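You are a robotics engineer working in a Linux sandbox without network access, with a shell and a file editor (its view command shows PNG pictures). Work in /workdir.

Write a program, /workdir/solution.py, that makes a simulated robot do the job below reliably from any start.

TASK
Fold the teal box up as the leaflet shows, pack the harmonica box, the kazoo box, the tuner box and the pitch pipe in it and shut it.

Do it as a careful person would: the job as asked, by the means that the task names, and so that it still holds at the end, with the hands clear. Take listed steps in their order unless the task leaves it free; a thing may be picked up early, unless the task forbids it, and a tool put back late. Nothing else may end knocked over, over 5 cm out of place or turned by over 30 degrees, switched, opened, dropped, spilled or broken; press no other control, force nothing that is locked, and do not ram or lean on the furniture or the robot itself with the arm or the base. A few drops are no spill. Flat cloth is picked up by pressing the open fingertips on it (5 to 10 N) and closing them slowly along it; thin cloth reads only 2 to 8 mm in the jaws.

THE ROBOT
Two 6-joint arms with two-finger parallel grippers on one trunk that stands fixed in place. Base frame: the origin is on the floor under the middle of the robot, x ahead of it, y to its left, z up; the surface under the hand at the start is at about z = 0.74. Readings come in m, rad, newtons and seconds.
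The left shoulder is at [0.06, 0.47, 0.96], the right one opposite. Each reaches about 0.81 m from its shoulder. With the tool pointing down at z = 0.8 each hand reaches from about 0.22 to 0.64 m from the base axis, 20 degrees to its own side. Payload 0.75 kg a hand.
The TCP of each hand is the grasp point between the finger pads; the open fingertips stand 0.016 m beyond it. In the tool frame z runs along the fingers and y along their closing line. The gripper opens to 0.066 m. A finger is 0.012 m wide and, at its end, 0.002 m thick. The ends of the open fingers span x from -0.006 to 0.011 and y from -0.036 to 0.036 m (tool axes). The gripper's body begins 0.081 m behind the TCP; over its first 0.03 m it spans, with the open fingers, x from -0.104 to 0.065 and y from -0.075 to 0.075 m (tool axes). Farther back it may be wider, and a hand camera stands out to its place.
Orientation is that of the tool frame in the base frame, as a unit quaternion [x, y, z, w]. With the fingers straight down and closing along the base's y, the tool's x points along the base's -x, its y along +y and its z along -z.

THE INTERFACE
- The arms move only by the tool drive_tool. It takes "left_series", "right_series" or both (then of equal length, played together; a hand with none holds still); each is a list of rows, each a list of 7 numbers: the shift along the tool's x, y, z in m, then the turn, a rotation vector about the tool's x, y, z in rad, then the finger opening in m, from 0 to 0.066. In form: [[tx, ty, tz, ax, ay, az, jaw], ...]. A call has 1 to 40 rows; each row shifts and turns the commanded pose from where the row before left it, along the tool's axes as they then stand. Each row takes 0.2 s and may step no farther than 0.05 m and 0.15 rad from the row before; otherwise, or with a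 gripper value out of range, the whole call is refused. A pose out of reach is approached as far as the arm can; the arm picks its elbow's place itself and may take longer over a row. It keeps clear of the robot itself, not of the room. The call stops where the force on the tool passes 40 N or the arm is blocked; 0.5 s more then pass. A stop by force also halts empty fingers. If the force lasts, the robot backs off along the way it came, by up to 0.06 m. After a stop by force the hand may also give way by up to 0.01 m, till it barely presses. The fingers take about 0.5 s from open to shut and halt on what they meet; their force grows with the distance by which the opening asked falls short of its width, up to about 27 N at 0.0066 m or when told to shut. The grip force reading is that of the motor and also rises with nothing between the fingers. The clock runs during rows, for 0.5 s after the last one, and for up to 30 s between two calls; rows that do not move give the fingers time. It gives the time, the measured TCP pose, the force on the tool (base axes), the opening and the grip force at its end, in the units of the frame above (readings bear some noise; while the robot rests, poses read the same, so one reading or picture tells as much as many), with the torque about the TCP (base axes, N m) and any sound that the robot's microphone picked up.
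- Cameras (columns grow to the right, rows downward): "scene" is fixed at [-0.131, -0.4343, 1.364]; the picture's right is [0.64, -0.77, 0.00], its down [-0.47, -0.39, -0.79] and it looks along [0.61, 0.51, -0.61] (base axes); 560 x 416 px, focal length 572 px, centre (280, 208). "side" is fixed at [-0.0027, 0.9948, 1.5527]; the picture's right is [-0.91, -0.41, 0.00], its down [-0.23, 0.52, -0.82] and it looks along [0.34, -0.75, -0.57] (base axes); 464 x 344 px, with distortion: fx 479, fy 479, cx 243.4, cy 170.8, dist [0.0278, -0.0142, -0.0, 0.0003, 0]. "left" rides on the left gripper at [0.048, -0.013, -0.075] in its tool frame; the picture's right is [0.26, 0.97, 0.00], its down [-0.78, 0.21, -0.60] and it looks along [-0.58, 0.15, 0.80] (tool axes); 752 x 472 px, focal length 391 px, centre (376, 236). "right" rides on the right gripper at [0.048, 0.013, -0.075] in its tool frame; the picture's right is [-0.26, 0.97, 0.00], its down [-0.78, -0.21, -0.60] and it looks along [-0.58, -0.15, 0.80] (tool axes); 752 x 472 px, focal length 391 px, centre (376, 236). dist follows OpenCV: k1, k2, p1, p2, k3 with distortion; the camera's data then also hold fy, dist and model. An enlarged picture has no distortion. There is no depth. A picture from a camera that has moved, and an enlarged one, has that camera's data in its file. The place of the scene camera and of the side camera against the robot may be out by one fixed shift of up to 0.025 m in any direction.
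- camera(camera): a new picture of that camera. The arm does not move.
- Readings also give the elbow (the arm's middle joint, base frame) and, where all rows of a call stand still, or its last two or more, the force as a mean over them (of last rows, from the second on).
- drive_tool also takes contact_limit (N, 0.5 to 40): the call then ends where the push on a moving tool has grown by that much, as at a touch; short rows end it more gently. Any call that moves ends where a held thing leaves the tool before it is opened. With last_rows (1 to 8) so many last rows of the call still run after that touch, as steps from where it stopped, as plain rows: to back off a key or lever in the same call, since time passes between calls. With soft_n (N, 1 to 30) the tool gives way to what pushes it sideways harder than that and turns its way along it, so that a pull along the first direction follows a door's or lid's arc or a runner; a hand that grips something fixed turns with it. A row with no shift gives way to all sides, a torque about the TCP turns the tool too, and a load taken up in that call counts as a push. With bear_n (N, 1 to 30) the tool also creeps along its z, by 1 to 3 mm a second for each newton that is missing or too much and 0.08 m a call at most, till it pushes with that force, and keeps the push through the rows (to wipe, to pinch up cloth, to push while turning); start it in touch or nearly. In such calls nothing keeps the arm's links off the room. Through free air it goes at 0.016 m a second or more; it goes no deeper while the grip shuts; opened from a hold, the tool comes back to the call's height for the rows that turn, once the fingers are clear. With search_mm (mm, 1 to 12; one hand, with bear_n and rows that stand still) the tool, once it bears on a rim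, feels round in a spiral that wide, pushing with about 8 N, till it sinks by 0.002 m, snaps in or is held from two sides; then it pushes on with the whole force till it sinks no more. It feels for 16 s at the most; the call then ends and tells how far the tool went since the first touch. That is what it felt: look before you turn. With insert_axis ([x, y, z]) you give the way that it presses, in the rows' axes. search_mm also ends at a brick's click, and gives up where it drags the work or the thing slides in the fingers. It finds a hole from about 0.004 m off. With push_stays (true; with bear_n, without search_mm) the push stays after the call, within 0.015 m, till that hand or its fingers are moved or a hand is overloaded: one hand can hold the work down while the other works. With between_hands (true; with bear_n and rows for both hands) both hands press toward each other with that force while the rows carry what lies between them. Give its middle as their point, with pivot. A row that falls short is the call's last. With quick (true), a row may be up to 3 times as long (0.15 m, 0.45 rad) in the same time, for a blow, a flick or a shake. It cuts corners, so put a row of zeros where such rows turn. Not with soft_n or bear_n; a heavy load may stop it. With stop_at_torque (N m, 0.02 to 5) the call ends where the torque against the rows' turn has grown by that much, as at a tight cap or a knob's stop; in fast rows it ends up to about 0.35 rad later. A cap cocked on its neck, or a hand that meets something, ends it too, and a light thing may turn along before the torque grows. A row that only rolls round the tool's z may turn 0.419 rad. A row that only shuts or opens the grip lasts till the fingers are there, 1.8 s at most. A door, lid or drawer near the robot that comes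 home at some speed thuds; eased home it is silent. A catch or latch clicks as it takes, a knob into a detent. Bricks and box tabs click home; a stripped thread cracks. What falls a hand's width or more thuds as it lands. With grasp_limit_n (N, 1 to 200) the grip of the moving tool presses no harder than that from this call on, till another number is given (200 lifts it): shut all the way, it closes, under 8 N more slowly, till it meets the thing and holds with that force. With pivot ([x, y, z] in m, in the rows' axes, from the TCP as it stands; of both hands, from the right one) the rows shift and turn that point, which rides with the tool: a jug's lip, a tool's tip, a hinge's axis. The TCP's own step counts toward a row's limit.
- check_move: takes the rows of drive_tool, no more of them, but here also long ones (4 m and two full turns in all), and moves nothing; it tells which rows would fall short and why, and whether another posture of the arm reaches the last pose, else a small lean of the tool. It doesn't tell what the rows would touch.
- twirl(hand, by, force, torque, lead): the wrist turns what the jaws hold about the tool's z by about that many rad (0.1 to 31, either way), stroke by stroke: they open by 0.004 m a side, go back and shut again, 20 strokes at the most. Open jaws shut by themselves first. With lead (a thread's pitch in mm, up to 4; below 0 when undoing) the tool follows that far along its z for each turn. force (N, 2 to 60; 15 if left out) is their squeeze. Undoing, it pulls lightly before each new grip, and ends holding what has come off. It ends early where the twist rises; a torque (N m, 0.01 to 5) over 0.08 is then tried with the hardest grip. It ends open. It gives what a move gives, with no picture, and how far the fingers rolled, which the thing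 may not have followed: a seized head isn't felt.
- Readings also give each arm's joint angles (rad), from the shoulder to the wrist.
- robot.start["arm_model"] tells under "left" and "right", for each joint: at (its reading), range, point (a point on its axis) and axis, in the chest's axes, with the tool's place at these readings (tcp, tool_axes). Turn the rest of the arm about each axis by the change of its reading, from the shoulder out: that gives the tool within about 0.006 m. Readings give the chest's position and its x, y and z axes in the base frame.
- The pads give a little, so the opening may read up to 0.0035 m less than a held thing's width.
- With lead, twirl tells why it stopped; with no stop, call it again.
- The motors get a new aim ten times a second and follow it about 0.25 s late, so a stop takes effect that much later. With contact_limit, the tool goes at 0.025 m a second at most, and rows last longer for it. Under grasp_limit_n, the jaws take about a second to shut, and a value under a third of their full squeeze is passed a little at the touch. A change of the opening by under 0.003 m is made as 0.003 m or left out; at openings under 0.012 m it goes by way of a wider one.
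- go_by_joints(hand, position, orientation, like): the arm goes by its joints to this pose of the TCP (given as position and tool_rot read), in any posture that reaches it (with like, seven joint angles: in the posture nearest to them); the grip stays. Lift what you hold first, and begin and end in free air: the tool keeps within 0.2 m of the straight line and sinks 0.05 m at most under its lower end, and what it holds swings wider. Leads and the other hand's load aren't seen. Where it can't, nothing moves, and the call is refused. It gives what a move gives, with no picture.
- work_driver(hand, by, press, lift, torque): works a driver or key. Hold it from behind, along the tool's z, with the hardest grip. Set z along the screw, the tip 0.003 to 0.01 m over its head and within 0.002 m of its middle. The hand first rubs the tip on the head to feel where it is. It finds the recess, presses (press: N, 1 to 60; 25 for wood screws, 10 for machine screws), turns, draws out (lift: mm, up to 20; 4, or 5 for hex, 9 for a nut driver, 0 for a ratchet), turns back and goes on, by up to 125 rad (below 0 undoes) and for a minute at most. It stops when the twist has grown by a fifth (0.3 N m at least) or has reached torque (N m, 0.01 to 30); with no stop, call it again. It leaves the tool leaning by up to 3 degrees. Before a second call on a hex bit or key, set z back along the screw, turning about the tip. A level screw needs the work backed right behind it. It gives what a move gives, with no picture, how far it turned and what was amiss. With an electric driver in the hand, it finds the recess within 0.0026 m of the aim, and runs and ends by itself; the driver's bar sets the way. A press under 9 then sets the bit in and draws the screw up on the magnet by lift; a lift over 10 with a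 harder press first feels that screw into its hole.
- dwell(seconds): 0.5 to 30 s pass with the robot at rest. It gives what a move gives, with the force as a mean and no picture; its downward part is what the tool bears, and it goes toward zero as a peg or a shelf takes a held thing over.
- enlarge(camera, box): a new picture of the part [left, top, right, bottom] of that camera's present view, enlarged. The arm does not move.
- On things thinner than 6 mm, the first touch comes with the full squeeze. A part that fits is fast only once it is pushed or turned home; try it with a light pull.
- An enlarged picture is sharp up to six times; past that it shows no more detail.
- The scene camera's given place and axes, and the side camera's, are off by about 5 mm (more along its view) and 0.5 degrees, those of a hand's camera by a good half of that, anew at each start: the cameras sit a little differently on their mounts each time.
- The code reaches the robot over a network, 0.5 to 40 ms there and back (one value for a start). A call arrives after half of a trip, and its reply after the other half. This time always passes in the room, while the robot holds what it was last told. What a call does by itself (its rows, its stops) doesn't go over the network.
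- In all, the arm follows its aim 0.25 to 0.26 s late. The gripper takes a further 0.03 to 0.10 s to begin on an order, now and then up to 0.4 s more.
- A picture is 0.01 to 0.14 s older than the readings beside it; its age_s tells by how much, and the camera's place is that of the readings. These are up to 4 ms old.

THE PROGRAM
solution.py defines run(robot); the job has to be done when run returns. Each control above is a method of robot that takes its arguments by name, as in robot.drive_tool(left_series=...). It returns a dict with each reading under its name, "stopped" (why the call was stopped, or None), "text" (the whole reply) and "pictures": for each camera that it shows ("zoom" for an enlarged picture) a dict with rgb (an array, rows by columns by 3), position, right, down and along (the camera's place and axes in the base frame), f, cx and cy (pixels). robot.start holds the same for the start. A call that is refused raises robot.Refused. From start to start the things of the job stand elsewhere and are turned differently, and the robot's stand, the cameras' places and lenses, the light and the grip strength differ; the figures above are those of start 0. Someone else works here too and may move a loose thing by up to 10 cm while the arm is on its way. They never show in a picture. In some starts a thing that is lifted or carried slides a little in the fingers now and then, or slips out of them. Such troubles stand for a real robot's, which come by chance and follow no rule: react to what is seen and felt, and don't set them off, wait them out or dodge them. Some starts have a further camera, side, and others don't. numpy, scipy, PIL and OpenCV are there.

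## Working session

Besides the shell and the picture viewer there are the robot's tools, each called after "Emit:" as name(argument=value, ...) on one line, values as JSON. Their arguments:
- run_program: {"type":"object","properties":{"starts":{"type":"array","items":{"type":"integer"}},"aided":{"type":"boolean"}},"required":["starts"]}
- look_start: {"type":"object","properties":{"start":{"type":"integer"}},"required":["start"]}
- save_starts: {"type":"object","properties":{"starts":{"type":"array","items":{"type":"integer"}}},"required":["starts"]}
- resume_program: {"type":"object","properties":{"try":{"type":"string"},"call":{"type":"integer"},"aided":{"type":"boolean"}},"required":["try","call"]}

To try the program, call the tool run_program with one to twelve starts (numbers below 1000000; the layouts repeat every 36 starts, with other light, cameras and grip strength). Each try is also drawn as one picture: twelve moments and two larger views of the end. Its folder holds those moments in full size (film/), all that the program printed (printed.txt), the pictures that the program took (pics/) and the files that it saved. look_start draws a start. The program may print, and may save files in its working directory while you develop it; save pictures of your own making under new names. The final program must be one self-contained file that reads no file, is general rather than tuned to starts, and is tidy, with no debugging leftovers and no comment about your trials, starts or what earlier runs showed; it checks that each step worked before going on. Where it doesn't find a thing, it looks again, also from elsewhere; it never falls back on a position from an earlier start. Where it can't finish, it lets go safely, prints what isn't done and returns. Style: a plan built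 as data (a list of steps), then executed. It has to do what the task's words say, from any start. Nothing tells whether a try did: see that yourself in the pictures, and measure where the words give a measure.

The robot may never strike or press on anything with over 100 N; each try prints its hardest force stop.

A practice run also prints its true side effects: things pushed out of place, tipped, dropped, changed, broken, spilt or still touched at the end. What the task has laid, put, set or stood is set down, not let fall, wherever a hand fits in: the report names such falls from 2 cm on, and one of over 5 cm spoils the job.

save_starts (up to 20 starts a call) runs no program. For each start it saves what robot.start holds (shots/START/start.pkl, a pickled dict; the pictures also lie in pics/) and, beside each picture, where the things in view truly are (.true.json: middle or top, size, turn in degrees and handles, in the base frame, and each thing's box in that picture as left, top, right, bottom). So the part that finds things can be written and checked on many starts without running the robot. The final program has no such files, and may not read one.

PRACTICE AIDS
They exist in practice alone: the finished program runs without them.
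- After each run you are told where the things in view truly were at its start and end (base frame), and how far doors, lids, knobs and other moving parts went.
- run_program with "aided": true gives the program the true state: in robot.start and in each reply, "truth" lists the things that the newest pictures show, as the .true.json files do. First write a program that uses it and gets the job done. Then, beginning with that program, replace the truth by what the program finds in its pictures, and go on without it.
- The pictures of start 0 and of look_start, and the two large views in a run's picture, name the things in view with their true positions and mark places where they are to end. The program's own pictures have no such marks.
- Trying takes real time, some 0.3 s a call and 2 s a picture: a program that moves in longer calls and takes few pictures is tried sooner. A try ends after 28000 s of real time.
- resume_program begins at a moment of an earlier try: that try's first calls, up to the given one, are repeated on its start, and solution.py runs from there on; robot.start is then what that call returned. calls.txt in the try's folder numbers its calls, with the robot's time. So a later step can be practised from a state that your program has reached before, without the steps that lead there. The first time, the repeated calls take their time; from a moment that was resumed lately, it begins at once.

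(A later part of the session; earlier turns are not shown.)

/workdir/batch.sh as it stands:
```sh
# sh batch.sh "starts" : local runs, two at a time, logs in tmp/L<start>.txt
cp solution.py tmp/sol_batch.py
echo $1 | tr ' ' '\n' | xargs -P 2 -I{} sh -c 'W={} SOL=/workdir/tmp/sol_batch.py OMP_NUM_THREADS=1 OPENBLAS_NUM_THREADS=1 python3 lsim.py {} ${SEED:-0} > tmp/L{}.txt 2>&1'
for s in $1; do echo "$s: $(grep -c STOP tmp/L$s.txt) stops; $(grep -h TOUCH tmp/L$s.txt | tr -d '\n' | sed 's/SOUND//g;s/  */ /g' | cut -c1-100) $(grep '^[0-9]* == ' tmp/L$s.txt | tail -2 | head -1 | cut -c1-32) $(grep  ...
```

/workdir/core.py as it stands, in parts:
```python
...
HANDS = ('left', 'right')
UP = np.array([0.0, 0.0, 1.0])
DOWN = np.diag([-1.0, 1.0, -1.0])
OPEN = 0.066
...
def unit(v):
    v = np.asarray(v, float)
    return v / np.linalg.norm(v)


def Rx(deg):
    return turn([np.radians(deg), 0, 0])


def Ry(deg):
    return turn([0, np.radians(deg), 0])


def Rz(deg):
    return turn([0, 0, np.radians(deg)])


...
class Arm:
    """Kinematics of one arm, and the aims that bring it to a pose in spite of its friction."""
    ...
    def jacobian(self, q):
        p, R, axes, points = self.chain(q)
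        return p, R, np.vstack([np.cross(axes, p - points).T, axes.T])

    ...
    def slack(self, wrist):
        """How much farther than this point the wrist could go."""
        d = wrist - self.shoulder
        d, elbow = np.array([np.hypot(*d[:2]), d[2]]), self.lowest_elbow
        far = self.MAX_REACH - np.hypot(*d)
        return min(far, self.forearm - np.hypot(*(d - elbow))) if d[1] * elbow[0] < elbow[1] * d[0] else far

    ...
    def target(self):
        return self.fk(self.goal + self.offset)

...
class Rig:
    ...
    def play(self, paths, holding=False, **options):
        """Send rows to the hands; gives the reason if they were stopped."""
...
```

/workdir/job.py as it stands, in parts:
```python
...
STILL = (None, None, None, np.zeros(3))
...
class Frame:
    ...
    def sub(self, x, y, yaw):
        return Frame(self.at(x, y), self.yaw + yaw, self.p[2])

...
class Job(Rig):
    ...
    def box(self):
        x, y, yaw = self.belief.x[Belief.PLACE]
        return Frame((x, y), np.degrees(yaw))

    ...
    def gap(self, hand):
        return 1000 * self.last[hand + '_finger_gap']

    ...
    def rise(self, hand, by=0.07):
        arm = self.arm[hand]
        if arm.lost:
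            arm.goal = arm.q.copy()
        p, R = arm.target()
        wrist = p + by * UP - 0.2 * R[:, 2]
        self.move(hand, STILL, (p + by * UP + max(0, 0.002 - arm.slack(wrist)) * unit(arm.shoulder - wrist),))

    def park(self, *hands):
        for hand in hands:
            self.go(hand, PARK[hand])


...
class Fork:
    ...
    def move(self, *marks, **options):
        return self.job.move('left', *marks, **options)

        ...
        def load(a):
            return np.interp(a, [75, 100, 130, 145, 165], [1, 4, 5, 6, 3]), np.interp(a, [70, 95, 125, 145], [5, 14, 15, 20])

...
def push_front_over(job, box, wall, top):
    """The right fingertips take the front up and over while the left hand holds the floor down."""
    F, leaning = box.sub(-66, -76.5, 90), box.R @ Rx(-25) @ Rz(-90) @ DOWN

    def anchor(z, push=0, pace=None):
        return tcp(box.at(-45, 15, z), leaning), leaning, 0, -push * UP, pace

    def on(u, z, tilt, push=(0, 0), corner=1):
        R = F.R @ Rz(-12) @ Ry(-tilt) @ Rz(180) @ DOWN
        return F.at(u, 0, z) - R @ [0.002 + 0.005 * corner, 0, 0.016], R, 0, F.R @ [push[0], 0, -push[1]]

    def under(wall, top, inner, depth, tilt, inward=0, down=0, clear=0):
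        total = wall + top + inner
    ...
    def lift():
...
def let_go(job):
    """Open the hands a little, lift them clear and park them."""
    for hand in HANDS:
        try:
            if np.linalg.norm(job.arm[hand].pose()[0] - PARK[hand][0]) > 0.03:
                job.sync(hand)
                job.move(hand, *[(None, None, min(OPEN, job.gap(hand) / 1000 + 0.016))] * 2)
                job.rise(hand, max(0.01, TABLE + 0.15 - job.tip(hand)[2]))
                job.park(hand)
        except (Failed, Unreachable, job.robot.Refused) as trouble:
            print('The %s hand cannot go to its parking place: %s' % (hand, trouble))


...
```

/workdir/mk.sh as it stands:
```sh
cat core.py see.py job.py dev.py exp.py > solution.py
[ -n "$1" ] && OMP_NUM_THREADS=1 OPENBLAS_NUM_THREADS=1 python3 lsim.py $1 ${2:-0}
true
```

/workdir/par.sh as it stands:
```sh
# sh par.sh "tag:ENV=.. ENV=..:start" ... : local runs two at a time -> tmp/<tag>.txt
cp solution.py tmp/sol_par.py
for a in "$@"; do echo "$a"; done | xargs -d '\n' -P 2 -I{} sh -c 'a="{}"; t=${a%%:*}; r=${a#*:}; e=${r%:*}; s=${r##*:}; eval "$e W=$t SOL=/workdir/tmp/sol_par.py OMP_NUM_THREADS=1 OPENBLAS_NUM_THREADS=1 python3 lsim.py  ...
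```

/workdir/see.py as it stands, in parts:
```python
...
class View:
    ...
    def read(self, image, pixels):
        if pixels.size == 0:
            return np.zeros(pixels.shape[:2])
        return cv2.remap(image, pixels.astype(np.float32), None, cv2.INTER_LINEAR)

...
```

```bash
cd /workdir; cat see.py
```

```text
import cv2
from scipy.spatial import ConvexHull

TABLE = 0.74


def rectangle(x0, x1, y0, y1):
    return [(x0, y0), (x1, y0), (x1, y1), (x0, y1)]


def mirrored(outline):
    return [(-x, y) for x, y in outline[::-1]]


def blank():
    """The panels of the blank: parent, a point of the crease, its axis and convex outlines (mm, in the flat)."""
    tab = [(38.3, -181.3), (68.3, -181.3), (71.3, -178.3), (35.3, -178.3)]
    panels = {
        'floor': (None, (0, 0), (1, 0), [rectangle(-96.5, 96.5, -76.5, 76.5)]),
        'front wall': ('floor', (0, -76.5), (-1, 0), [rectangle(-98.5, 98.5, -124.6, -76.5)]),
        'wall top': ('front wall', (0, -124.6), (-1, 0), [rectangle(-94, 94, -131.5, -124.6)]),
        'inner wall': ('wall top', (0, -131.5), (-1, 0),
                       [[(-91, -178.3), (91, -178.3), (94, -131.5), (-94, -131.5)], tab, mirrored(tab)]),
        'back wall': ('floor', (0, 76.5), (1, 0), [rectangle(-96.7, 96.7, 76.5, 124.5)]),
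        'lid': ('back wall', (0, 124.5), (1, 0), [rectangle(-93, 93, 124.5, 267.5)]),
        'lid flap': ('lid', (0, 267.5), (1, 0), [[(-87.3, 267.5), (87.3, 267.5), (75.5, 307.3), (-75.5, 307.3)]])}
    for side, sx in (('left ', -1), ('right ', 1)):
        on = mirrored if sx < 0 else list
        panels[side + 'side'] = ('floor', (96.5 * sx, 0), (0, -sx), [on(rectangle(96.5, 145, -74, 74))])
        panels[side + 'front ear'] = (side + 'side', (0, -73.3), (-1, 0),
                                      [on([(100.3, -133.2), (132.7, -133.2), (143, -113.3), (143, -73.3), (100.3, -73.3)])])
        panels[side + 'back ear'] = (side + 'side', (0, 73.3), (1, 0),
                                     [on([(100.3, 73.3), (143, 73.3), (143, 108.2), (132.7, 128.2), (100.3, 128.2)])])
        panels[side + 'lid wing'] = ('lid', (92.5 * sx, 0), (0, -sx),
                                     [on([(93, 131), (100, 133.5), (108, 138.5), (115.5, 146), (123, 157), (132, 176),
                                          (132, 245.5), (93, 261)])])
    return panels


PANELS = blank()
CREASES = list(PANELS)[1:]
SEEN_CREASES = [name for name in CREASES if name != 'wall top']


class Piece:
    """A convex piece of card: its bounding planes and points along its outline, in the flat."""

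    def __init__(self, panel, outline):
        self.panel = panel
        corners = np.array(outline, float) / 1000
        sides = np.roll(corners, -1, 0) - corners
        lengths = np.linalg.norm(sides, axis=1)
        out = np.c_[sides[:, 1] / lengths, -sides[:, 0] / lengths, 0 * lengths]
        self.corners = np.array([(x, y, z) for x, y in corners for z in (0, 0.003)])
        self.normals = np.vstack([out, UP, -UP])
        self.levels = np.r_[(out[:, :2] * corners).sum(1), 0.003, 0]
        self.beyond = np.c_[corners + sides / 2, 0.0015 + 0 * lengths] + 0.0045 * out
        self.cut = np.zeros(len(self.normals), bool)
        spots = [(i, s) for i, length in enumerate(lengths) for s in np.linspace(0.003, length - 0.003, int(length / 0.005))]
        self.edge = np.repeat([i for i, s in spots], 2)
        self.points = np.array([np.r_[corners[i] + sides[i] * s / lengths[i], z] for i, s in spots for z in (0, 0.003)])

    def holds(self, points):
        return (points @ self.normals.T < self.levels).all(1)


PIECES = [Piece(name, outline) for name, panel in PANELS.items() for outline in panel[3]]
for _piece in PIECES:
    _piece.cut[:-2] = ~np.any([other.holds(_piece.beyond) for other in PIECES], 0)


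def unfold(place, angles):
    """Pose of every panel, and the twists of the creases, for a place (x, y, yaw) and crease angles."""
    poses, twists = {'floor': (turn(place[2] * UP), np.r_[place[:2], TABLE])}, []
    for name, angle in zip(CREASES, angles):
        parent, point, axis, _ = PANELS[name]
        (R, t), point, axis = poses[parent], np.r_[point, 1.5] / 1000, np.r_[axis, 0.0]
        r = turn(axis * angle)
        poses[name] = R @ r, t + R @ (point - r @ point)
        twists.append(twist(R @ axis, R @ point + t))
    return poses, np.array(twists)


def twist(axis, point):
    return np.r_[np.cross(point, axis), axis]


def hangs_on(name):
    return [] if name == 'floor' else [CREASES.index(name)] + hangs_on(PANELS[name][0])


def first_hit(eye, rays, poses):
    """For each ray the piece that it meets first (-1 for none), and whether it ends on anything but teal."""
    near, which, bare = np.full(len(rays), np.inf), np.full(len(rays), -1), np.ones(len(rays), bool)
    for k, piece in enumerate(PIECES):
        R, t = poses[piece.panel]
        rate = rays @ R @ piece.normals.T + 1e-12
        s = (piece.levels - piece.normals @ (R.T @ (eye - t))) / rate
        entry = np.where(rate < 0, s, -np.inf)
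        hit = (entry.max(1) < np.where(rate > 0, s, np.inf).min(1)) & (entry.max(1) > 0) & (entry.max(1) < near)
        near[hit], which[hit], bare[hit] = entry[hit].max(1), k, piece.cut[entry[hit].argmax(1)]
    return which, bare


FINGER = np.array([(x, y, z) for xs, ys, z in (((-4, 8), (-0.5, 3), 17.5), ((-25, 24), (4, 30), -50)) for x in xs for y in ys]) / 1000


class View:
    """A picture with even colours, and the place from which it was taken."""

    def __init__(self, picture, gain):
        self.rgb = cv2.GaussianBlur(picture['rgb'].astype(np.float32) * gain, (0, 0), 0.7)
        self.f, self.centre = picture['f'], np.array([picture['cx'], picture['cy']]) - 0.5
        self.eye = np.array(picture['position'], float)
        self.R = Rot.from_matrix(np.column_stack([picture['right'], picture['down'], picture['along']])).as_matrix()
        self.open = np.ones(self.rgb.shape[:2], np.float32)
        self.coloured_ground = 0 * self.open
        red, green, blue = cv2.split(self.rgb)
        self.teal = np.minimum(green, 1.15 * blue) - red - 2 * np.maximum(blue - 1.15 * green, 0)
        self.teal_share = self.teal / (green + 14)

    def ride(self, p, R, gap):
        """Note how the camera sits on the tool, and blank out the fingers."""
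        self.mount = R.T @ (self.eye - p), R.T @ self.R
        for sign in (1, -1):
            self.paint(self.open, ((FINGER + [0, gap / 2, 0]) * [1, sign, 1]) @ R.T + p, 0, 25)

    def paint(self, image, solid, value, rim=1):
        outline = cv2.convexHull(self.pixels(solid)[0].astype(np.int32))
        cv2.fillConvexPoly(image, outline, value)
        cv2.polylines(image, [outline], True, 0, rim)

    def pixels(self, points):
        local = (points - self.eye) @ self.R
        depth = np.maximum(local[..., 2], 0.004)
        return local[..., :2] / depth[..., None] * self.f + self.centre, depth

    def rays(self, pixels):
        return np.c_[(pixels - self.centre) / self.f, np.ones(len(pixels))] @ self.R.T

    def read(self, image, pixels):
        if pixels.size == 0:
            return np.zeros(pixels.shape[:2])
        return cv2.remap(image, pixels.astype(np.float32), None, cv2.INTER_LINEAR)

    def colours(self):
        """Hue in degrees, how surely there is a colour at all, and brightness against that of the table."""
        hue, saturation, value = cv2.split(cv2.cvtColor(self.rgb, cv2.COLOR_RGB2HSV))
        light = np.percentile(value[(saturation < 0.25) & (self.open > 0)], 75)
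        return hue, np.clip((saturation * value - 9) / 14, 0, 1), value / light

    def outline(self, poses):
        """Points of the box where teal should give way to something else in this picture, with normals that way."""
        rows = []
        for k, piece in enumerate(PIECES):
            R, t = poses[piece.panel]
            rows.append(np.c_[piece.points @ R.T + t, np.cross(UP, piece.normals[piece.edge]) @ R.T, 20 * k + piece.edge])
        rows = np.vstack(rows)
        at, depth = self.pixels(rows[:, :3])
        normal = (self.pixels(rows[:, :3] + 1e-4 * rows[:, 3:6])[0] - at) @ [[0, 1], [-1, 0]]
        normal /= np.linalg.norm(normal, axis=1)[:, None] + 1e-12
        across = at + np.array([-2.7, -0.7, 0.7, 2.7])[:, None, None] * normal
        keep = (depth > 0.05) & (self.read(self.open, across).min(0) > 0.99)
        rows, at, depth, normal = (a[keep] for a in (rows, at, depth, normal))
        hit, bare = (a.reshape(4, -1) for a in first_hit(self.eye, self.rays(across[:, keep].reshape(-1, 2)), poses))
        line = rows[:, 6].astype(int)
        keep = (bare[0] == bare[1]) & (bare[1] != bare[2]) & (bare[2] == bare[3]) & (hit[1:3] == line // 20).any(0)
        normal[bare[0]] *= -1
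        return tuple(a[keep] for a in (rows[:, :3], line, at, depth, normal))

    def crossings(self, at, normal, reach):
        """Up to four places along each normal, nearest first, where teal ends."""
        steps = np.arange(-reach - 4, reach + 4.5, 0.5)
        line = at[:, None] + steps[:, None] * normal[:, None]
        amount, share, seen = (self.read(image, line) for image in (self.teal, self.teal_share, self.open))
        teal = share > 0.22
        i, k = np.nonzero(teal[:, 3:-12] & teal[:, 7:-8] & ~teal[:, 8:-7] & (seen[:, :-15] > 0.99) & (seen[:, 15:] > 0.99))
        near = amount[i[:, None], k[:, None] + np.arange(2, 13)]
        high, low = near[:, :4].max(1, initial=0), np.maximum(near[:, 6:].min(1, initial=255), -10)
        near = np.minimum.accumulate(np.where(np.arange(11) < near[:, :4].argmax(1)[:, None], high[:, None], near), 1)
        level = (high + low)[:, None] / 2
        where = steps[k + 2] + 0.5 * np.clip((near[:, :-1] - level) / (near[:, :-1] - near[:, 1:] + 1e-6), 0, 1).sum(1)
        found = np.full((len(at), 4), 1e3)
        count = np.zeros(len(at), int)
        for j in np.argsort(np.abs(where)):
            if count[i[j]] < 4 and high[j] - low[j] > 12:
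                found[i[j], count[i[j]]] = where[j]
                count[i[j]] += 1
        return found


def match(views, solids, score, middle, radius, yaws, cell):
    """Where near a middle, and how turned, convex solids best cover the pixels of a score; gives shift, turn and merit."""
    size = max(np.linalg.norm((solid - middle)[:, :2], axis=1).max() for solid in solids) + 0.02
    size += max((solid[:, 2] - middle[2]).max() for solid in solids)
    half, n = int(size / cell), int(radius / cell)
    grid = np.arange(-half - n, half + n + 1) * cell
    plane = middle + np.stack(np.broadcast_arrays(grid[None], grid[:, None], 0), -1)
    total, area = np.zeros((len(yaws), 2 * n + 1, 2 * n + 1)), 0
    for view in views:
        flat = view.read(score(view) * view.open, view.pixels(plane)[0])
        for k, yaw in enumerate(yaws):
            shape = np.zeros((2 * half + 1,) * 2, np.uint8)
            for solid in solids:
                rays = (solid - middle) @ Rz(yaw).T + middle - view.eye
                spots = view.eye + rays * ((middle[2] - view.eye[2]) / np.minimum(rays[:, 2], -0.01))[:, None]
                cv2.fillConvexPoly(shape, cv2.convexHull(np.int32(16 * (half + (spots - middle)[:, :2] / cell))), 1, shift=4)
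            rim = cv2.dilate(shape, np.ones((7, 7))) - shape
            total[k] += cv2.matchTemplate(flat, np.float32(shape) - 0.5 * np.float32(rim), cv2.TM_CCORR)
        area += shape.sum()
    k, row, column = np.unravel_index(total.argmax(), total.shape)
    return cell * np.array([column - n, row - n, 0]), yaws[k], total.max() / area


def teal_score(view):
    return np.clip((view.teal_share - 0.15) * 10, -0.3, 1)


def hue_score(middle, width):
    def score(view):
        hue, sure, _ = view.colours()
        no_glare = np.clip(10 * (0.82 - view.rgb.min(2) / (view.rgb.max(2) + 1)), 0, 1)
        return np.float32(sure * np.where(np.abs((hue - middle + 180) % 360 - 180) < width, 1, -no_glare))
    return score


def metal_score(view):
    """Black, or without colour over a coloured ground, since the pitch pipe may glare."""
    _, sure, light = view.colours()
    return np.float32((1 - sure) * np.clip(3.2 - 4 * light, view.coloured_ground, 1) - sure)


def board_score(view):
    hue, sure, light = view.colours()
    wood = np.where((hue > 27) & (hue < 44), 1, np.where(view.teal_share > 0.1, -1, 0.6))
    return np.float32(np.clip(5 * light - 2, 0, 1) * (sure * wood + sure - 1))


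class Belief:
    """What is known of both arms' errors, of the box's place and of its creases, with the uncertainty of it all."""
    ARM = {'left': slice(0, 12), 'right': slice(12, 24)}
    PLACE, ANGLES, SLACK = np.arange(24, 27), np.arange(27, 41), np.arange(41, 47)
    PLAY = np.repeat([0.0005, 0.0015], 3)

    def __init__(self):
        self.x = np.zeros(47)
        arm = [0.012] * 3 + [0.04] * 3 + [0.003] * 3 + [0.005] * 3
        self.P = np.diag(np.r_[arm, arm, 0.03, 0.03, 0.1, [0.002] * 14, self.PLAY] ** 2)

    def loosen(self, index, spread):
        self.P[index, index] += np.square(spread)

    @staticmethod
    def index(crease):
        """Where a crease's angle is kept. The wall top is too narrow to see, so its angle counts to the inner wall."""
        return Belief.ANGLES[[CREASES.index(name) for name in ['wall top'] * (crease == 'inner wall') + [crease]]]

    def unsure(self, crease):
        return doubt(self.P, crease)

    def spread(self, crease):
        k = self.index(crease)
        return np.sqrt(self.P[np.ix_(k, k)].sum())

    def expect(self, crease, angle, spread):
        k = self.index(crease)
        self.reset(k, angle / len(k), 0.002)
        self.P[np.ix_(k, k)] += (spread / len(k)) ** 2

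    def solids(self, x):
        poses = unfold(x[self.PLACE], x[self.ANGLES])[0]
        return [piece.corners @ poses[piece.panel][0].T + poses[piece.panel][1] for piece in PIECES]

    def place_camera(self, view, arm, x):
        """Set the view's camera by the state x; gives the twists by which the state moves it."""
        own, slack = x[self.ARM[arm.name]], x[self.SLACK]
        p, R, axes, points = arm.chain(view.joints + own[:6])
        view.eye = p + R @ (view.mount[0] + own[6:9] + slack[:3])
        view.R = R @ turn(own[9:] + slack[3:]) @ view.mount[1]
        loose = [np.r_[axis, 0, 0, 0] for axis in R.T] + [twist(axis, view.eye) for axis in R.T]
        twists = np.zeros((47, 6))
        twists[self.ARM[arm.name]] = [twist(*joint) for joint in zip(axes, points)] + loose
        twists[self.SLACK] = loose
        return twists

    def compare(self, view, arm, x, reach):
        """Offsets of the picture's edges from the box's outline, their spread, and how the state changes them."""
        twists = -self.place_camera(view, arm, x)
        poses, twists[self.ANGLES] = unfold(x[self.PLACE], x[self.ANGLES])
        twists[self.PLACE] = [np.eye(6)[0], np.eye(6)[1], twist(UP, poses['floor'][1])]
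        points, line, at, depth, normal = view.outline(poses)
        pull = np.c_[normal * view.f, -(normal * (at - view.centre)).sum(1)] / depth[:, None] @ view.R.T
        J = np.c_[pull, np.cross(points, pull)] @ twists.T
        piece = line // 20
        J[:, self.ANGLES] *= MOVED_BY[piece]
        noise = np.hypot(0.5, 0.0003 * view.f / depth)
        return view.crossings(at, normal, reach), J, noise, np.sqrt(1 + np.bincount(line)[line] / 3), piece, at

    def fit(self, view, arm, x, widest):
        """Refine x on the picture; gives the state, its covariance, and which outline points found their edge."""
        prior = np.linalg.inv(self.P)
        for width in [w for w in (24, 12, 6, 3) if w < widest] + [1.5, 1.2]:
            found, J, noise, shared, piece, at = self.compare(view, arm, x, 3 * width + 2)
            scale = np.maximum(np.minimum(width, np.sqrt(((J @ self.P) * J).sum(1))), 1.3 * noise)
            step, information = np.zeros(47), prior
            for _ in range(6):
                offset = np.take_along_axis(found, np.abs(found - (J @ step)[:, None]).argmin(1)[:, None], 1)[:, 0]
                miss = np.abs(offset - J @ step) / scale
                weight = (miss < 4) / (1 + miss ** 2) ** 2 / (np.maximum(noise, scale / 3) * shared) ** 2
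                information = prior + J.T @ (J * weight[:, None])
                step = np.linalg.solve(information, J.T @ (weight * offset) + prior @ (self.x - x))
            x = x + step
        return Fit(x, np.linalg.inv(information), np.abs(offset - J @ step) < 2.5 * noise, piece, at)

    def accept(self, fit):
        self.x, self.P = fit.x.copy(), fit.P.copy()
        self.reset(self.SLACK, 0, self.PLAY)

    def reset(self, index, value, spread):
        self.x[index], self.P[index], self.P[:, index] = value, 0, 0
        self.loosen(index, spread)


class Fit:
    """A state fitted to a picture, and which points of the outline found their edge."""

    def __init__(self, x, P, found, piece, at):
        self.x, self.P, self.found, self.piece, self.at = x, P, found, piece, at
        self.merit = 2 * found.sum() - len(found)
        self.good = found.sum() >= max(25, 0.6 * len(found))

    def own(self, crease):
        return self.found[MOVED_BY[self.piece, CREASES.index(crease)]]

    def shows(self, crease, least):
        own = self.own(crease)
        return own.sum() >= max(least, 0.65 * len(own)) and not doubt(self.P, crease)


def doubt(P, crease):
    k = Belief.index(crease)
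    return P[np.ix_(k, k)].sum() > np.radians(3.5) ** 2


MOVED_BY = np.array([np.isin(np.arange(14), hangs_on(piece.panel)) for piece in PIECES])


def even_gain(rgb):
    """Gains that make the grey table top grey."""
    pixels = rgb.reshape(-1, 3)[::7].astype(np.float32)
    pixels = pixels[(pixels.min(1) > 0.72 * pixels.max(1)) & (pixels.max(1) > 70) & (pixels.max(1) < 245)]
    grey = np.median(pixels / pixels.mean(1)[:, None], 0)
    return np.float32(1 / grey)
```

```bash
cd /workdir; sh mk.sh; time CFG="var=0.05 IW=1.1" sh batch.sh "12 16 17 13"
```

```text
12: 0 stops;  TOUCH rightcam/wall top t999 [[0.34, 0.41, 0.98], [0.29, 0.19, 0.77]] 1038 == 22 shut the lid box 333, 
16: 0 stops;  1044 == 22 shut the lid box 360, 
17: 4 stops;  TOUCH leftf-1/rightcam t618 [[0.29, 0.19, 0.87], [0.29, 0.1, 0.81]] TOUCH leftf-1/rightrail t618 [[ 452 == 9 raise the front wall an run:1893 | carry_out:1787 Failed(Failed('the left arm was stopped on its way'))
13: 2 stops;  1060 == 22 shut the lid box 360, 
real	3m50.560s
user	6m48.986s
sys	0m0.372s
```

```bash
cd /workdir; sed -n '/== 9/,$p' tmp/L17.txt | cut -c1-260 | head -70; echo; grep -B6 -A6 "STOP" tmp/L13.txt | cut -c1-200; grep -B5 -A3 TOUCH tmp/L12.txt | cut -c1-200
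```

```text
452 == 9 raise the front wall and roll the inner wall over box 382,253,0 LS=77 RS=77 LF=79 RF=78 WT=15 
    place [0.355 0.245] 0 cost 54 slack [22, 107]
456 look39 l 100/100 | LS=77~0.2 sd0.5
466 look40 l 101/101 box 355,244,0 | LS=77~0.5 sd0.9
470 look41 l 205/205 | FW=-0~0.3 IW=15~1.1 sd0.7
478   bears left z 5.5 push 23 F [ 3. -2. 36.]
486   up 13,33 FW=12 WT=36 IW=9 r F[  1  -2 -11] miss[ 1 -2  0]
488   up 42,32 FW=37 r F[ -8 -20   7] miss[ 1 -2 -2]
489   up 16,16 FW=14 WT=19 IW=2 r F[-2 -4 10] miss[ 1 -3 -1]
494   up 41,32 FW=40 WT=34 IW=8 r F[ -7 -20   8] miss[1 0 4]
496   up 88,32 FW=88 LF=93 RF=93 WT=31 r F[ -7 -21  11] miss[1 1 4]
498   up 87,55 FW=92 LF=100 RF=100 WT=35 r F[ -8 -21  18] miss[-1  2  7]
500   up 84,84 LS=82 RS=82 FW=84 WT=69 IW=11 r F[ -7 -17  25] miss[-1  1  7]
507 look42 l 42/42 WT=74 |  sd2.7
508   freed r F[1 2 6] miss[0 0 1]
513   above r F[1 2 6] miss[0 1 1]
514   taken LS=85 RS=85 WT=77 gap 41.5 l F[ 2 -3 14] miss[-1 -2  5] r F[1 1 6] miss[0 0 0]
522   eased WT=80 gap 41.0
525   down LS=90 RS=90 FW=89 LF=90 RF=90 WT=95 IW=60 z 18.2
525   curl gap 27.9
528   curl box 358,240,0 WT=82 IW=78 gap 21.2
532   curl box 359,238,0 WT=79 IW=85 gap 18.9
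535   curl WT=74 IW=92 gap 17.1
538   curl WT=70 IW=98 gap 15.9
543   seat WT=68 IW=103 gap 21.6
544   seat box 358,241,0 gap 21.6
546   seat gap 22.0
    tell [np.int64(107), np.int64(138), np.int64(120), np.int64(177)]
554 look44 l 128/128 box 353,255,1 LS=78 RS=78 FW=46 LF=79 RF=78 WT=48 IW=54 | FW=46~0.5 sd0.7
554 TROUBLE close_front:1346 Failed('the inner wall is not in its slots')
562 look45 l 173/173 |  sd0.9
    place [0.365 0.2  ] -5 cost 24 slack [56, 71]
568 look46 l 96/96 | LS=77~0.3 sd0.7
579 look47 l 96/96 box 364,202,-4 | LS=77~0.5 sd0.9
583 look48 l 137/137 | FW=46~0.4 IW=102~1.4 sd0.7
591   bears left z 5.4 push 23 F [ 3. -1. 35.]
598 TROUBLE close_front:1339 | push_front_over:1250 | move:233 | path:196 | ik:106 Unreachable('right arm: joint at its end [1.19 0.87 1.11 0.06 0.73 3.01]')
610 look49 l 205/205 |  sd0.9
    place [0.365 0.2  ] -5 cost 24 slack [56, 71]
616 look50 l 96/96 | LS=77~0.3 sd0.7
   STOP force 42 row 14/15 leftrail/rightmotor=20.3,14.2 leftf-1/rightrail=23.5,16.4 [ 1.    0.39  1.72 -0.03  1.18  0
   SOUND TOUCH leftf-1/rightcam t618 [[0.29, 0.19, 0.87], [0.29, 0.1, 0.81]]
   SOUND TOUCH leftf-1/rightrail t618 [[0.28, 0.15, 0.86], [0.31, 0.09, 0.81]]
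   SOUND TOUCH leftrail/rightmotor t619 [[0.28, 0.13, 0.86], [0.33, 0.06, 0.8]]
    astray left [ 6.187 67.708 -1.82 ]
   STOP force 25 row 2/16 leftrail/rightmotor=20.7,14.5 leftf-1/rightrail=6.2,4.3 [ 1.    0.39  1.72 -0.04  1.24  0.61
621 TROUBLE close_front:1334 | inspect:824 | gaze:808 | go:817 Failed('the left arm was stopped on its way')
630 look51 l 246/246 |  sd0.9
    place [0.365 0.2  ] -5 cost 24 slack [56, 71]
636 look52 l 96/96 | LS=77~0.2 sd0.6
   STOP force 40 row 14/15 leftrail/rightmotor=41.0,28.7 leftf-1/rightrail=17.8,12.5 [ 1.    0.4   1.72 -0.04  1.15  0
   SOUND TOUCH leftf-1/rightmotor t638 [[0.28, 0.14, 0.86], [0.32, 0.08, 0.8]]
    astray left [ 9.304 64.575 -7.041]
   STOP force 29 row 3/16 leftrail/rightmotor=19.3,13.5 leftf-1/rightrail=4.9,3.4 [ 1.01  0.4   1.73 -0.04  1.2   0.61
641 TROUBLE close_front:1334 | inspect:824 | gaze:808 | go:817 Failed('the left arm was stopped on its way')
FAILED run:1893 | carry_out:1787 Failed(Failed('the left arm was stopped on its way'))
648 == END box 362,208,-6 LS=77 RS=77 FW=47 LF=79 RF=78 WT=48 IW=54 
left [0. 0. 0. 0. 0. 0. 0. 0. 0. 0. 0. 0.]
right [0. 0. 0. 0. 0. 0. 0. 0. 0. 0. 0. 0.]
sim 648s real 67s

    touch z 0.1 press 16 F 25 u -0.4 gap 56.7 of 58.5 grip 6
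124   fold 93 LS=92 gap 39.0 of 42.4
131 look17 l 98/98 LS=46 | LS=46~0.6 sd1.2
    touch z -0.0 press 13 F 24 u -0.7 gap 53.3 of 59.1 grip 1
142   fold 116 LS=117 gap 22.6 of 25.6
149 look18 l 99/99 box 507,281,27 LS=61 | LS=61~0.5 sd1.2
   STOP force 40 row 6/10 LS/leftf-1=21.1,5.6 [ 0.29  1.    1.12  0.5   1.63 -0.93]
159   laid 152 box 502,279,27 LS=140 
   STOP force 42 row 4/9 LS/leftf-1=21.5,8.1 [ 0.29  1.    1.11  0.49  1.63 -0.93]
167 look19 l 98/98 box 505,278,28 LS=78 | LS=78~0.4 sd1.3
167 == 5 raise the right side box 505,278,28 LS=78 
    place [0.393 0.195] 0 cost 4 slack [39]
168 look20 l 105/105 | LS=78~0.3 sd0.8
182 look21 l 107/107 box 392,194,0 | LS=77~0.5 sd0.9
185 look22 l 100/100 | RS=-0~0.4 sd0.9
975 == 19 pack the tuner box box 334,176,-12 LS=89 RS=89 FW=89 BW=40 LF=90 RF=90 LB=92 RB=93 WT=81 IW=98 FL=51 LW=90 RW=90 
    place [0.33 0.18] -15 cost 401 slack [-10, -10, -9, 40]
976 look83 l 231/231 |  sd0.7
991   gripped tilt 35 gap 43.1 grip 22
996 look87 l 232/232 |  sd0.9
   SOUND TOUCH rightcam/wall top t999 [[0.34, 0.41, 0.98], [0.29, 0.19, 0.77]]
1004 == 20 pack the pitch pipe box 333,178,-13 LS=89 RS=89 FW=89 BW=40 LF=90 RF=90 LB=92 RB=93 WT=81 IW=98 FL=51 LW=90 RW=90 
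    place [0.33 0.18] -15 cost 401 slack [-10, -10, -9, 40]
1005 look89 l 245/245 |  sd0.7
```

```bash
cd /workdir; for s in 12 16 13; do sed -n '/== 9/,/== 11/p' tmp/L$s.txt | grep -v "look\|place" | cut -c1-120 | tr '\n' ';' | tr -s ' '; echo; echo; done; grep -h "curl\|seat\|down \|click" runs/048_start*/log.txt | tr '\n' ';' | tr -s ' '
```

```text
443 == 9 raise the front wall and roll the inner wall over box 357,248,0 LS=77 RS=77 LF=78 RF=78 WT=13 ;471 bears left z 5.4 push 23 F [ 2. -0. 36.];481 up 13,32 FW=13 WT=34 IW=11 r F[ 0 -2 -11] miss[ 1 -1 2];482 up 42,31 FW=43 WT=31 r F[ -8 -19 5] miss[0 1 3];484 up 16,15 FW=19 WT=18 IW=2 r F[-2 -4 10] miss[1 1 3];488 up 41,31 FW=45 WT=28 IW=7 r F[ -7 -18 6] miss[-1 1 1];490 up 88,31 FW=92 LF=97 RF=97 r F[ -8 -22 8] miss[-1 1 1];492 up 87,55 LF=103 RF=103 WT=37 IW=10 r F[-10 -24 18] miss[-2 1 3];494 up 84,84 LF=108 RF=108 WT=52 r F[ -9 -19 29] miss[-2 2 9];502 freed r F[0 0 8] miss[1 0 1];504 above r F[0 0 8] miss[1 0 1];506 taken LS=83 RS=83 WT=68 IW=13 gap 40.7 l F[-2 0 14] miss[1 0 7] r F[-1 -1 8] miss[1 0 0];514 eased WT=73 gap 40.7;517 down LS=90 RS=90 LF=91 RF=91 WT=93 IW=60 z 19.1;517 curl gap 27.7;520 curl box 375,236,0 WT=73 IW=92 gap 18.1;524 curl box 377,233,0 WT=68 IW=101 gap 15.3;527 curl WT=65 IW=110 gap 12.3;530 curl box 375,236,0 WT=71 gap 8.5; SOUND heard: click;531 seat WT=86 IW=95 gap 15.7; tell [np.int64(107), np.int64(150), np.int64(130), np.int64(188)];539 == 10 press the tabs home box 376,235,0 LS=89 RS=89 FW=89 LF=90 RF=90 WT=82 IW=97 ;547 bears WT=90 IW=89 left z 52.4 push 29 F [-4. 3. 39.];555 bears left z 52.1 push 29 F [-0. 1. 38.];560 == 11 turn the left back ear in box 376,235,0 LS=89 RS=89 FW=89 LF=90 RF=90 WT=84 IW=95 ;

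452 == 9 raise the front wall and roll the inner wall over box 372,207,0 LS=77 RS=77 LF=78 RF=78 WT=16 ;480 bears left z 5.4 push 23 F [ 2. -1. 38.];488 up 13,35 FW=13 WT=38 IW=10 r F[ 0 -2 -12] miss[ 0 -1 1];489 up 42,34 FW=42 r F[ -7 -16 6] miss[0 1 2];491 up 16,18 FW=18 WT=21 IW=2 r F[-2 -2 10] miss[1 1 2];496 up 41,34 FW=44 WT=32 IW=6 r F[ -6 -15 6] miss[-1 1 1];497 up 88,34 FW=91 LF=97 RF=97 r F[ -7 -17 9] miss[-1 1 1];499 up 87,55 LF=102 RF=102 WT=39 r F[ -7 -17 19] miss[-2 1 4];501 up 84,84 LS=82 RS=82 RF=105 WT=66 IW=11 r F[ -6 -11 28] miss[-2 2 5];509 freed r F[0 0 8] miss[1 1 1];512 above r F[0 0 8] miss[1 1 1];513 taken LS=86 RS=86 RF=102 WT=76 gap 41.2 l F[ 7 -8 9] miss[2 0 3] r F[0 0 8] miss[0 0 0];521 eased WT=79 gap 40.9;524 down LS=90 RS=90 LF=90 RF=90 WT=94 IW=61 z 17.5;524 curl gap 27.7;528 curl WT=75 IW=90 gap 18.8;531 curl box 376,189,0 WT=70 IW=98 gap 16.1;534 curl WT=67 IW=104 gap 14.3;537 curl IW=110 gap 11.9;539 seat gap 18.5;540 seat box 375,191,0 gap 17.6; SOUND heard: click;542 seat WT=88 IW=93 gap 16.0; tell [np.int64(106), np.int64(140), np.int64(120), np.int64(175)];551 == 10 press the tabs home box 375,193,0 LS=89 RS=89 FW=89 LF=90 RF=90 WT=83 IW=96 ;558 bears WT=90 IW=89 left z 52.2 push 29 F [-1. 1. 38.];567 bears left z 52.2 push 29 F [-1. 0. 37.];573 == 11 turn the left back ear in box 375,193,0 LS=89 RS=89 FW=89 LF=90 RF=90 WT=85 IW=95 ;

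428 == 9 raise the front wall and roll the inner wall over box 372,209,0 LS=77 RS=77 LF=78 RF=78 WT=14 ;457 bears left z 5.4 push 23 F [ 1. -1. 36.];466 up 13,32 FW=14 WT=36 IW=10 r F[ 0 -3 -12] miss[-2 1 2];467 up 42,31 FW=41 r F[ -7 -15 5] miss[-1 0 1];469 up 16,15 FW=15 WT=18 IW=2 r F[-2 -3 10] miss[-1 -2 -2];474 up 41,31 FW=41 WT=33 IW=8 r F[ -7 -16 8] miss[1 1 1];475 up 88,31 FW=88 LF=93 RF=93 r F[ -6 -17 11] miss[1 0 1];477 up 87,55 FW=93 LF=101 RF=101 WT=37 r F[ -7 -16 20] miss[0 1 5];479 up 84,84 LS=81 RS=81 FW=88 WT=63 IW=11 r F[ -5 -12 27] miss[0 1 7];487 freed r F[0 1 9] miss[0 0 1];489 above r F[0 1 9] miss[0 0 1];490 taken LS=86 RS=86 FW=84 WT=79 gap 41.2 l F[ 4 -5 11] miss[ 0 -2 3] r F[ 0 -1 8] miss[ 0 -1 -1];498 eased WT=82 gap 40.9;502 down LS=90 RS=90 FW=89 LF=90 RF=90 WT=95 IW=62 z 16.2;502 curl gap 27.7;505 curl WT=77 IW=88 gap 19.4;508 curl box 375,187,0 WT=71 IW=97 gap 16.7;511 curl WT=68 IW=101 gap 15.4;515 curl IW=106 gap 13.6;519 seat WT=65 IW=111 gap 18.3;521 seat box 374,190,0 gap 17.2; SOUND heard: click;523 seat box 373,195,0 WT=89 IW=92 gap 16.5; tell [np.int64(105), np.int64(135), np.int64(120), np.int64(169)];531 == 10 press the tabs home box 373,193,0 LS=89 RS=89 FW=89 LF=90 RF=90 WT=83 IW=96 ;541 bears WT=90 IW=89 left z 52.3 push 29 F [-1. 2. 37.];549 bears left z 52.1 push 29 F [ 0. 0. 37.];555 == 11 turn the left back ear in box 373,193,-1 LS=89 RS=89 FW=89 LF=90 RF=90 WT=85 IW=94 ;

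624 down box 371,176,0 FW=89 WT=98 IW=60 z 14.4;624 curl gap 27.0;628 curl box 376,171,1 WT=69 IW=111 gap 9.0; SOUND heard: click, click;599 down box 374,204,-1 FW=89 WT=98 IW=60 z 9.7;599 curl gap 27.7;602 curl box 378,201,0 WT=72 IW=108 gap 8.7; SOUND heard: click, click;690 down box 364,201,0 WT=97 IW=61 z 8.8;690 curl gap 27.2;695 curl box 369,197,2 FW=90 WT=72 IW=108 gap 8.6; SOUND heard: click, click;619 down box 368,205,0 FW=89 WT=97 IW=61 z 10.0;619 curl gap 28.1;622 curl box 374,200,1 WT=69 IW=111 gap 8.9; SOUND heard: click, click;653 down LS=90 RS=90 FW=89 WT=97 IW=56 z 21.4;653 curl gap 26.7;657 curl box 382,192,0 WT=69 IW=111 gap 9.0; SOUND heard: click, click;608 down box 372,201,1 FW=89 WT=97 IW=60 z 10.2;608 curl gap 28.2;612 curl box 377,199,2 WT=71 IW=109 gap 8.8; SOUND heard: click, click;681 down tilt7 LS=88 WT=72 IW=56 z 43.5;689 down box 356,200,10 FW=90 WT=94 IW=66 z 13.1;689 curl gap 27.8;692 curl box 372,204,2 WT=70 IW=110 gap 9.0; SOUND heard: click, click;634 down box 370,204,2 FW=89 WT=97 IW=61 z 11.3;634 curl gap 27.4;637 curl box 376,200,2 WT=71 IW=110 gap 9.1; SOUND heard: click, click;612 down box 371,195,1 FW=89 WT=97 IW=61 z 9.3;612 curl gap 28.2;615 curl box 377,194,2 WT=71 IW=109 gap 8.7; SOUND heard: click, click;
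```

```bash
cd /workdir; head -5 tmp/L17.txt | cut -c1-250; python3 -c "
import pickle,numpy as np
from core import *
st=pickle.load(open('shots/17/start.pkl','rb'))
for h in HANDS: a=Arm(h,st); print(a.limits.round(2).tolist(), a.shoulder)
"
```

```text
The right hand cannot go to its parking place: right arm: joint at its end [1.18 0.77 1.12 0.05 0.83 3.02]
The right hand cannot go to its parking place: right arm: joint at its end [1.18 0.83 1.17 0.06 0.73 3.02]
The right hand cannot go to its parking place: right arm: joint at its end [1.17 0.85 1.19 0.06 0.73 3.02]
2 == 0 find the blank box 369,276,-1 
spot box [-0.084  0.102  0.   ] 0 0.558
[[-3.05, 3.05], [-1.82, 1.22], [0.03, 3.11], [-3.05, 3.05], [-1.83, 2.2], [-3.05, 3.05]] [0.06   0.4699 0.9599]
[[-3.05, 3.05], [-1.82, 1.22], [0.03, 3.11], [-3.05, 3.05], [-1.83, 2.2], [-3.05, 3.05]] [ 0.06   -0.4701  0.9599]
```

```bash
cd /workdir; python3 - <<'E'
s=open('job.py').read()
s=s.replace("""    F, leaning = box.sub(-66, -76.5, 90), box.R @ Rx(-25) @ Rz(-90) @ DOWN
""","""    F, leaning = box.sub(-66, -76.5, 90), box.R @ Rx(-25) @ Rz(-90) @ DOWN
    heading = max(F.yaw - 12, job.heading('right', F.p) + 11)
""")
s=s.replace("R = F.R @ Rz(-12) @ Ry(-tilt) @ Rz(180) @ DOWN","R = Rz(heading) @ Ry(-tilt) @ Rz(180) @ DOWN")
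s=s.replace("""        p, R = arm.target()
        wrist = p + by * UP - 0.2 * R[:, 2]
        self.move(hand, STILL, (p + by * UP + max(0, 0.002 - arm.slack(wrist)) * unit(arm.shoulder - wrist),))
""","""        p, R = arm.target()
        wrist = p + by * UP - 0.2 * R[:, 2]
        try:
            self.move(hand, STILL, (p + by * UP + max(0, 0.002 - arm.slack(wrist)) * unit(arm.shoulder - wrist),))
        except Unreachable:
            shoulder = np.eye(6)[1] * by / arm.jacobian(arm.goal)[2][2, 1]
            self.play({hand: [(arm.goal + u * shoulder, arm.jaw, np.zeros(3)) for u in np.linspace(0, 1, 8)]})
""")
s=s.replace("""                job.move(hand, *[(None, None, min(OPEN, job.gap(hand) / 1000 + 0.016))] * 2)
""","""                job.play({hand: [(job.arm[hand].goal, min(OPEN, job.gap(hand) / 1000 + 0.016), np.zeros(3))] * 2})
""")
open('job.py','w').write(s)
E
sh mk.sh; time sh par.sh "r1:PAR='first=9 last=10 S=78 FW=47 WT=48 IW=54' BOX='(0.365,0.2,-4)' CFG='IW=1.03 var=0 grip=27':17" "r2:PAR='first=9 last=10 S=78 FW=47 WT=47 IW=25' BOX='(0.372,0.2,0)' CFG='IW=1.0 var=0 grip=27':7"; for t in r1 r2; do cut -c1-150 tmp/$t.txt | grep -v "^left\|^right" | tr '\n' ';' | tr -s ' ' | cut -c1-3000; echo; echo; done
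```

```text
board at [ 0.422 -0.066] -24.0 err [0. 0.] 0.0;15 == 9 raise the front wall and roll the inner wall over box 364,201,-3 LS=78 RS=80 FW=47 LF=77 RF=77 LB=-7 RB=-10 WT=48 IW=54 ; place [0.365 0.2 ] -5 cost 24 slack [56, 71];19 look1 l 98/98 | LS=78~0.1 sd5.1;23 look2 l 112/112 | FW=47~0.1 IW=102~0.1 sd2.5;31 bears left z 5.4 push 23 F [ 1. -0. 37.];39 up 72,78 FW=49 LF=81 r F[ 6 14 -5] miss[-2 5 8];41 up 88,78 RF=82 r F[0 2 6] miss[0 4 8];43 up 87,82 LS=83 RS=84 FW=44 WT=52 IW=62 r F[ -4 -14 17] miss[-1 1 3];45 up 84,84 LS=87 RS=87 FW=36 WT=55 IW=65 r F[ -4 -12 22] miss[-1 -2 -1];52 look3 l 59/59 tilt1 | sd2.3;53 freed tilt1 r F[ 0 -1 9] miss[0 0 0]; SOUND TOUCH leftcam/rightrail t56 [[0.43, 0.13, 0.82], [0.29, 0.14, 0.8]];57 above tilt1 LF=83 r F[-1 -1 9] miss[0 0 0];58 taken tilt1 LS=90 RS=90 RF=85 WT=60 gap 40.3 l F[ 9 -11 11] miss[ 1 -8 6] r F[-1 -1 8] miss[-1 0 -1];66 eased FW=34 LF=87 gap 40.5;69 down box 357,216,-1 tilt33 z 23.1;69 curl tilt33 gap 28.0;73 curl box 362,218,-3 tilt34 LS=80 RS=78 LF=78 RF=69 WT=53 IW=55 gap 22.7;76 curl box 362,211,-3 tilt43 RS=75 FW=43 RF=72 WT=50 gap 17.5;79 curl box 361,205,-4 tilt50 FW=50 RF=74 WT=44 gap 12.0;83 curl box 361,203,-4 tilt55 FW=54 WT=41 gap 6.3;84 seat box 361,194,-4 tilt62 LS=77 FW=62 LF=81 RF=82 WT=19 IW=78 gap 7.6;85 seat box 361,201,-4 tilt57 FW=57 RF=79 WT=14 IW=84 gap 4.3; STOP force 42 row 7/7 RF/leftf1=53.7,31.6 IW/leftf1=62.8,20.6 IW/leftf-1=15.5,10.8 1/leftf-1=13.8,9.7 [0.7 0.71 1.;87 seat box 362,229,-3 tilt21 RS=81 FW=22 LF=78 RF=64 WT=28 IW=73 gap 2.1; tell [np.int64(121), np.int64(156), np.int64(138), np.int64(195)];96 look5 l 240/240 box 363,235,-2 FW=36 RF=77 IW=54 | FW=36~0.5 sd2.2;96 TROUBLE close_front:1351 Failed('the inner wall is not in its slots');104 look6 l 252/252 | sd2.1; place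 [0.365 0.2 ] -5 cost 24 slack [56, 71];110 look7 l 99/99 | LS=78~0.2 sd1.6;120 look8 l 99/99 box 363,199,-4 | LS=78~0.3 sd1.6;124 look9 l 198/198 | FW=36~0.3 IW=80~1.3 sd2.0;133 bears left z 5.5 push 23 F [ 0. -0. 39.];140 up 61,78 FW=50 WT=37 IW=63 r F[ -6 -19 9] miss[0 3 5];142 up 88,78 FW=65 LF=97 RF=93 WT=39 r F[-1 -4 12] miss[-1 4 6];144 up 87,82 LS=86 RS=86 FW=60 LF=93 RF=88 WT=43 IW=72 r F[ -5 -15 17] miss[-1 1 3];145 up 84,84 LS=89 FW=56 LF=89 IW=75 r F[ -4 -11 23] miss[-1 0 0];153 look10 l 58/58 RS=90 WT=47 | sd2.5;154 freed r F[-1 -1 8] miss[0 0 0];158 above WT=43 IW=79 r F[ 0 -2 8] miss[ 0 0 -1];160 taken gap 40.5 l F[ 0 4 26] miss[ 4 0 13] r F[ 0 -2 7] miss[ 0 0 -2];168 eased box 361,196,-4 tilt4 FW=45 WT=51 IW=73 gap 40.2;171 down box 349,217,-5 tilt50 LS=80 RS=72 FW=51 LF=79 RF=73 WT=43 IW=53 z 13.4;171 curl tilt50 gap 31.6; SOUND TOUCH leftrail/right side t172 [[0.41, 0.12, 0.77], [0.31, -0.28, 0.95]];174 curl box 352,204,-5 tilt54 FW=54 WT=36 IW=58 gap 24.3;178 curl box 352,197,-6 tilt56 WT=30 IW=64 gap 15.4;181 curl box 351,195,-5 tilt58 FW=58 RF=76 WT=24 IW=70 gap 6.9;182 seat box 351,192,-6 tilt61 LS=77 FW=61 WT=13 IW=80 gap 10.8; STOP force 42 row 1/5 RF/leftf1=25.7,18.0 IW


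board at [ 0.417 -0.154] -18.0 err [0. 0.] 0.0;14 == 9 raise the front wall and roll the inner wall over box 371,200,0 LS=78 RS=80 FW=47 LF=77 RF=77 LB=-7 RB=-10 WT=47 IW=25 ; place [0.375 0.195] 0 cost 0 slack [59, 58];18 look1 l 99/99 | LS=78~0.1 sd5.1;22 look2 l 166/166 | FW=47~0.1 IW=72~0.1 sd2.4;30 bears left z 5.4 push 23 F [ 1. -0. 38.];38 up 72,78 FW=65 LF=83 RF=83 WT=58 IW=31 r F[ -8 -20 9] miss[-1 5 8];40 up 88,78 FW=74 LF=96 RF=93 r F[1 3 5] miss[0 4 9];41 up 87,82 LS=85 RS=85 FW=68 LF=91 RF=88 WT=67 IW=39 r F[ -5 -14 17] miss[0 1 4];43 up 84,84 LS=88 RS=88 FW=63 LF=87 WT=70 IW=42 r F[ -4 -10 23] miss[0 0 1];51 look3 l 58/58 WT=73 | sd2.2;52 freed r F[-1 -1 9] miss[0 0 0];56 above r F[-1 -1 9] miss[0 0 0];57 taken WT=79 IW=36 gap 40.1 l F[ 13 -15 13] miss[ 2 -7 9] r F[ 0 -1 9] miss[ 0 0 -1];65 eased FW=55 RF=86 gap 40.7;69 down FW=58 LF=94 RF=94 WT=51 IW=70 z 50.5; STOP force 43 row 1/8 1/leftf1=41.4,13.0 [0.67 0.66 1.45 0.15 0.94 0.6 ];71 eased box 370,205,0 FW=51 LF=85 RF=85 WT=71 IW=44 gap 40.6;75 down LS=91 RS=91 LF=88 RF=88 WT=55 IW=67 z 52.1; STOP force 43 row 1/8 IW/leftf1=2.5,1.7 1/leftf1=50.2,17.9 [0.67 0.65 1.45 0.15 0.94 0.59];77 eased box 369,210,0 LS=88 RS=88 FW=48 LF=85 RF=85 WT=70 IW=47 gap 40.5; STOP force 40 row 14/15 IW/leftf1=13.1,4.8 1/leftf1=55.4,12.9 [0.69 0.68 1.4 0.09 1.01 0.65];80 down LS=91 RS=91 WT=65 IW=56 z 53.8; STOP force 44 row 3/9 IW/leftf1=10.7,5.4 1/leftf1=25.2,6.4 [0.7 0.68 1.4 0.07 1. 0.66];81 TROUBLE close_front:1346 | curl_inner_wall:1312 Failed('the inner wall catches on the ears');91 look4 l 146/146 box 369,215,1 LS=78 RS=80 LF=77 RF=78 WT=47 IW=33 | sd2.1; place [0.375 0.195] 0 cost 0 slack [59, 58];97 look5 l 97/97 | LS=78~0.2 sd1.6;107 look6 l 94/94 box 374,196,0 | LS=78~0.3 sd1.6;111 look7 l 132/132 | FW=47~0.4 IW=81~1.4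 sd2.0;120 bears left z 5.4 push 23 F [ 1. -0. 38.];127 up 72,78 FW=61 LF=82 RF=82 WT=56 IW=39 r F[ -8 -19 9] miss[-1 5 7];129 up 88,78 FW=68 LF=94 RF=91 r F[1 1 6] miss[-2 4 9];131 up 87,82 LS=87 RS=87 FW=63 LF=91 RF=87 WT=64 IW=49 r F[ -7 -13 17] miss[-2 2 1];132 up 84,84 FW=59 LF=87 r F[-5 -9 23] miss[-2 0 1];140 look8 l 47/47 WT=68 | sd1.8;141 freed LS=90 r F[0 0 9] miss[0 0 0];143 above r F[0 0 9] miss[0 0 0];145 taken RS=90 WT=73 IW=45 gap 40.0 l F[ 13 -16 14] miss[ 1 -8 9] r F[0 0 9] miss[ 0 -1 -1];152 eased FW=53 WT=75 gap 40.6;156 down box 364,226,0 tilt39 LS=80 RS=73 FW=42 LF=79 RF=68 WT=61 IW=32 z 15.2;156 curl tilt39 gap 31.3;159 curl box 375,214,0 tilt44 RF=71 IW=37 gap 22.1;163 curl box 374,204,0 tilt48 FW=48 WT=58 gap 15.3;166 curl box 375,200,0 tilt50 WT=55 IW=41 gap 9.0;167 seat box 375,197,0 tilt53 LS=77 FW=53 RF=75 WT=42 IW=54 gap 11.5; STOP force 40 row 5/5 RF/leftf1=72.7,11.1 IW/leftf-1=6.3,4.4 1/leftf-1=28.1,14.3 [0.68 0.72 1.44 0.31 0.81 0.49];168 seat box 372,196,0 tilt52 IW=52 gap 3.9; STOP force 41 row 6/7 RF/leftf1=31.9,13.1 IW/leftf1=46.9,7.6 IW/leftf-1=11.6,8.1 1/leftf-1=16.6,11.6 [0.71 0.74 1.3;170 seat box 376,200,0 tilt47 FW=49 WT=48 IW=48 gap 


real	0m35.099s
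user	1m8.810s
sys	0m0.153s
```

```bash
cd /workdir
cp job.py job_050.py
```

```text
(no output)
```

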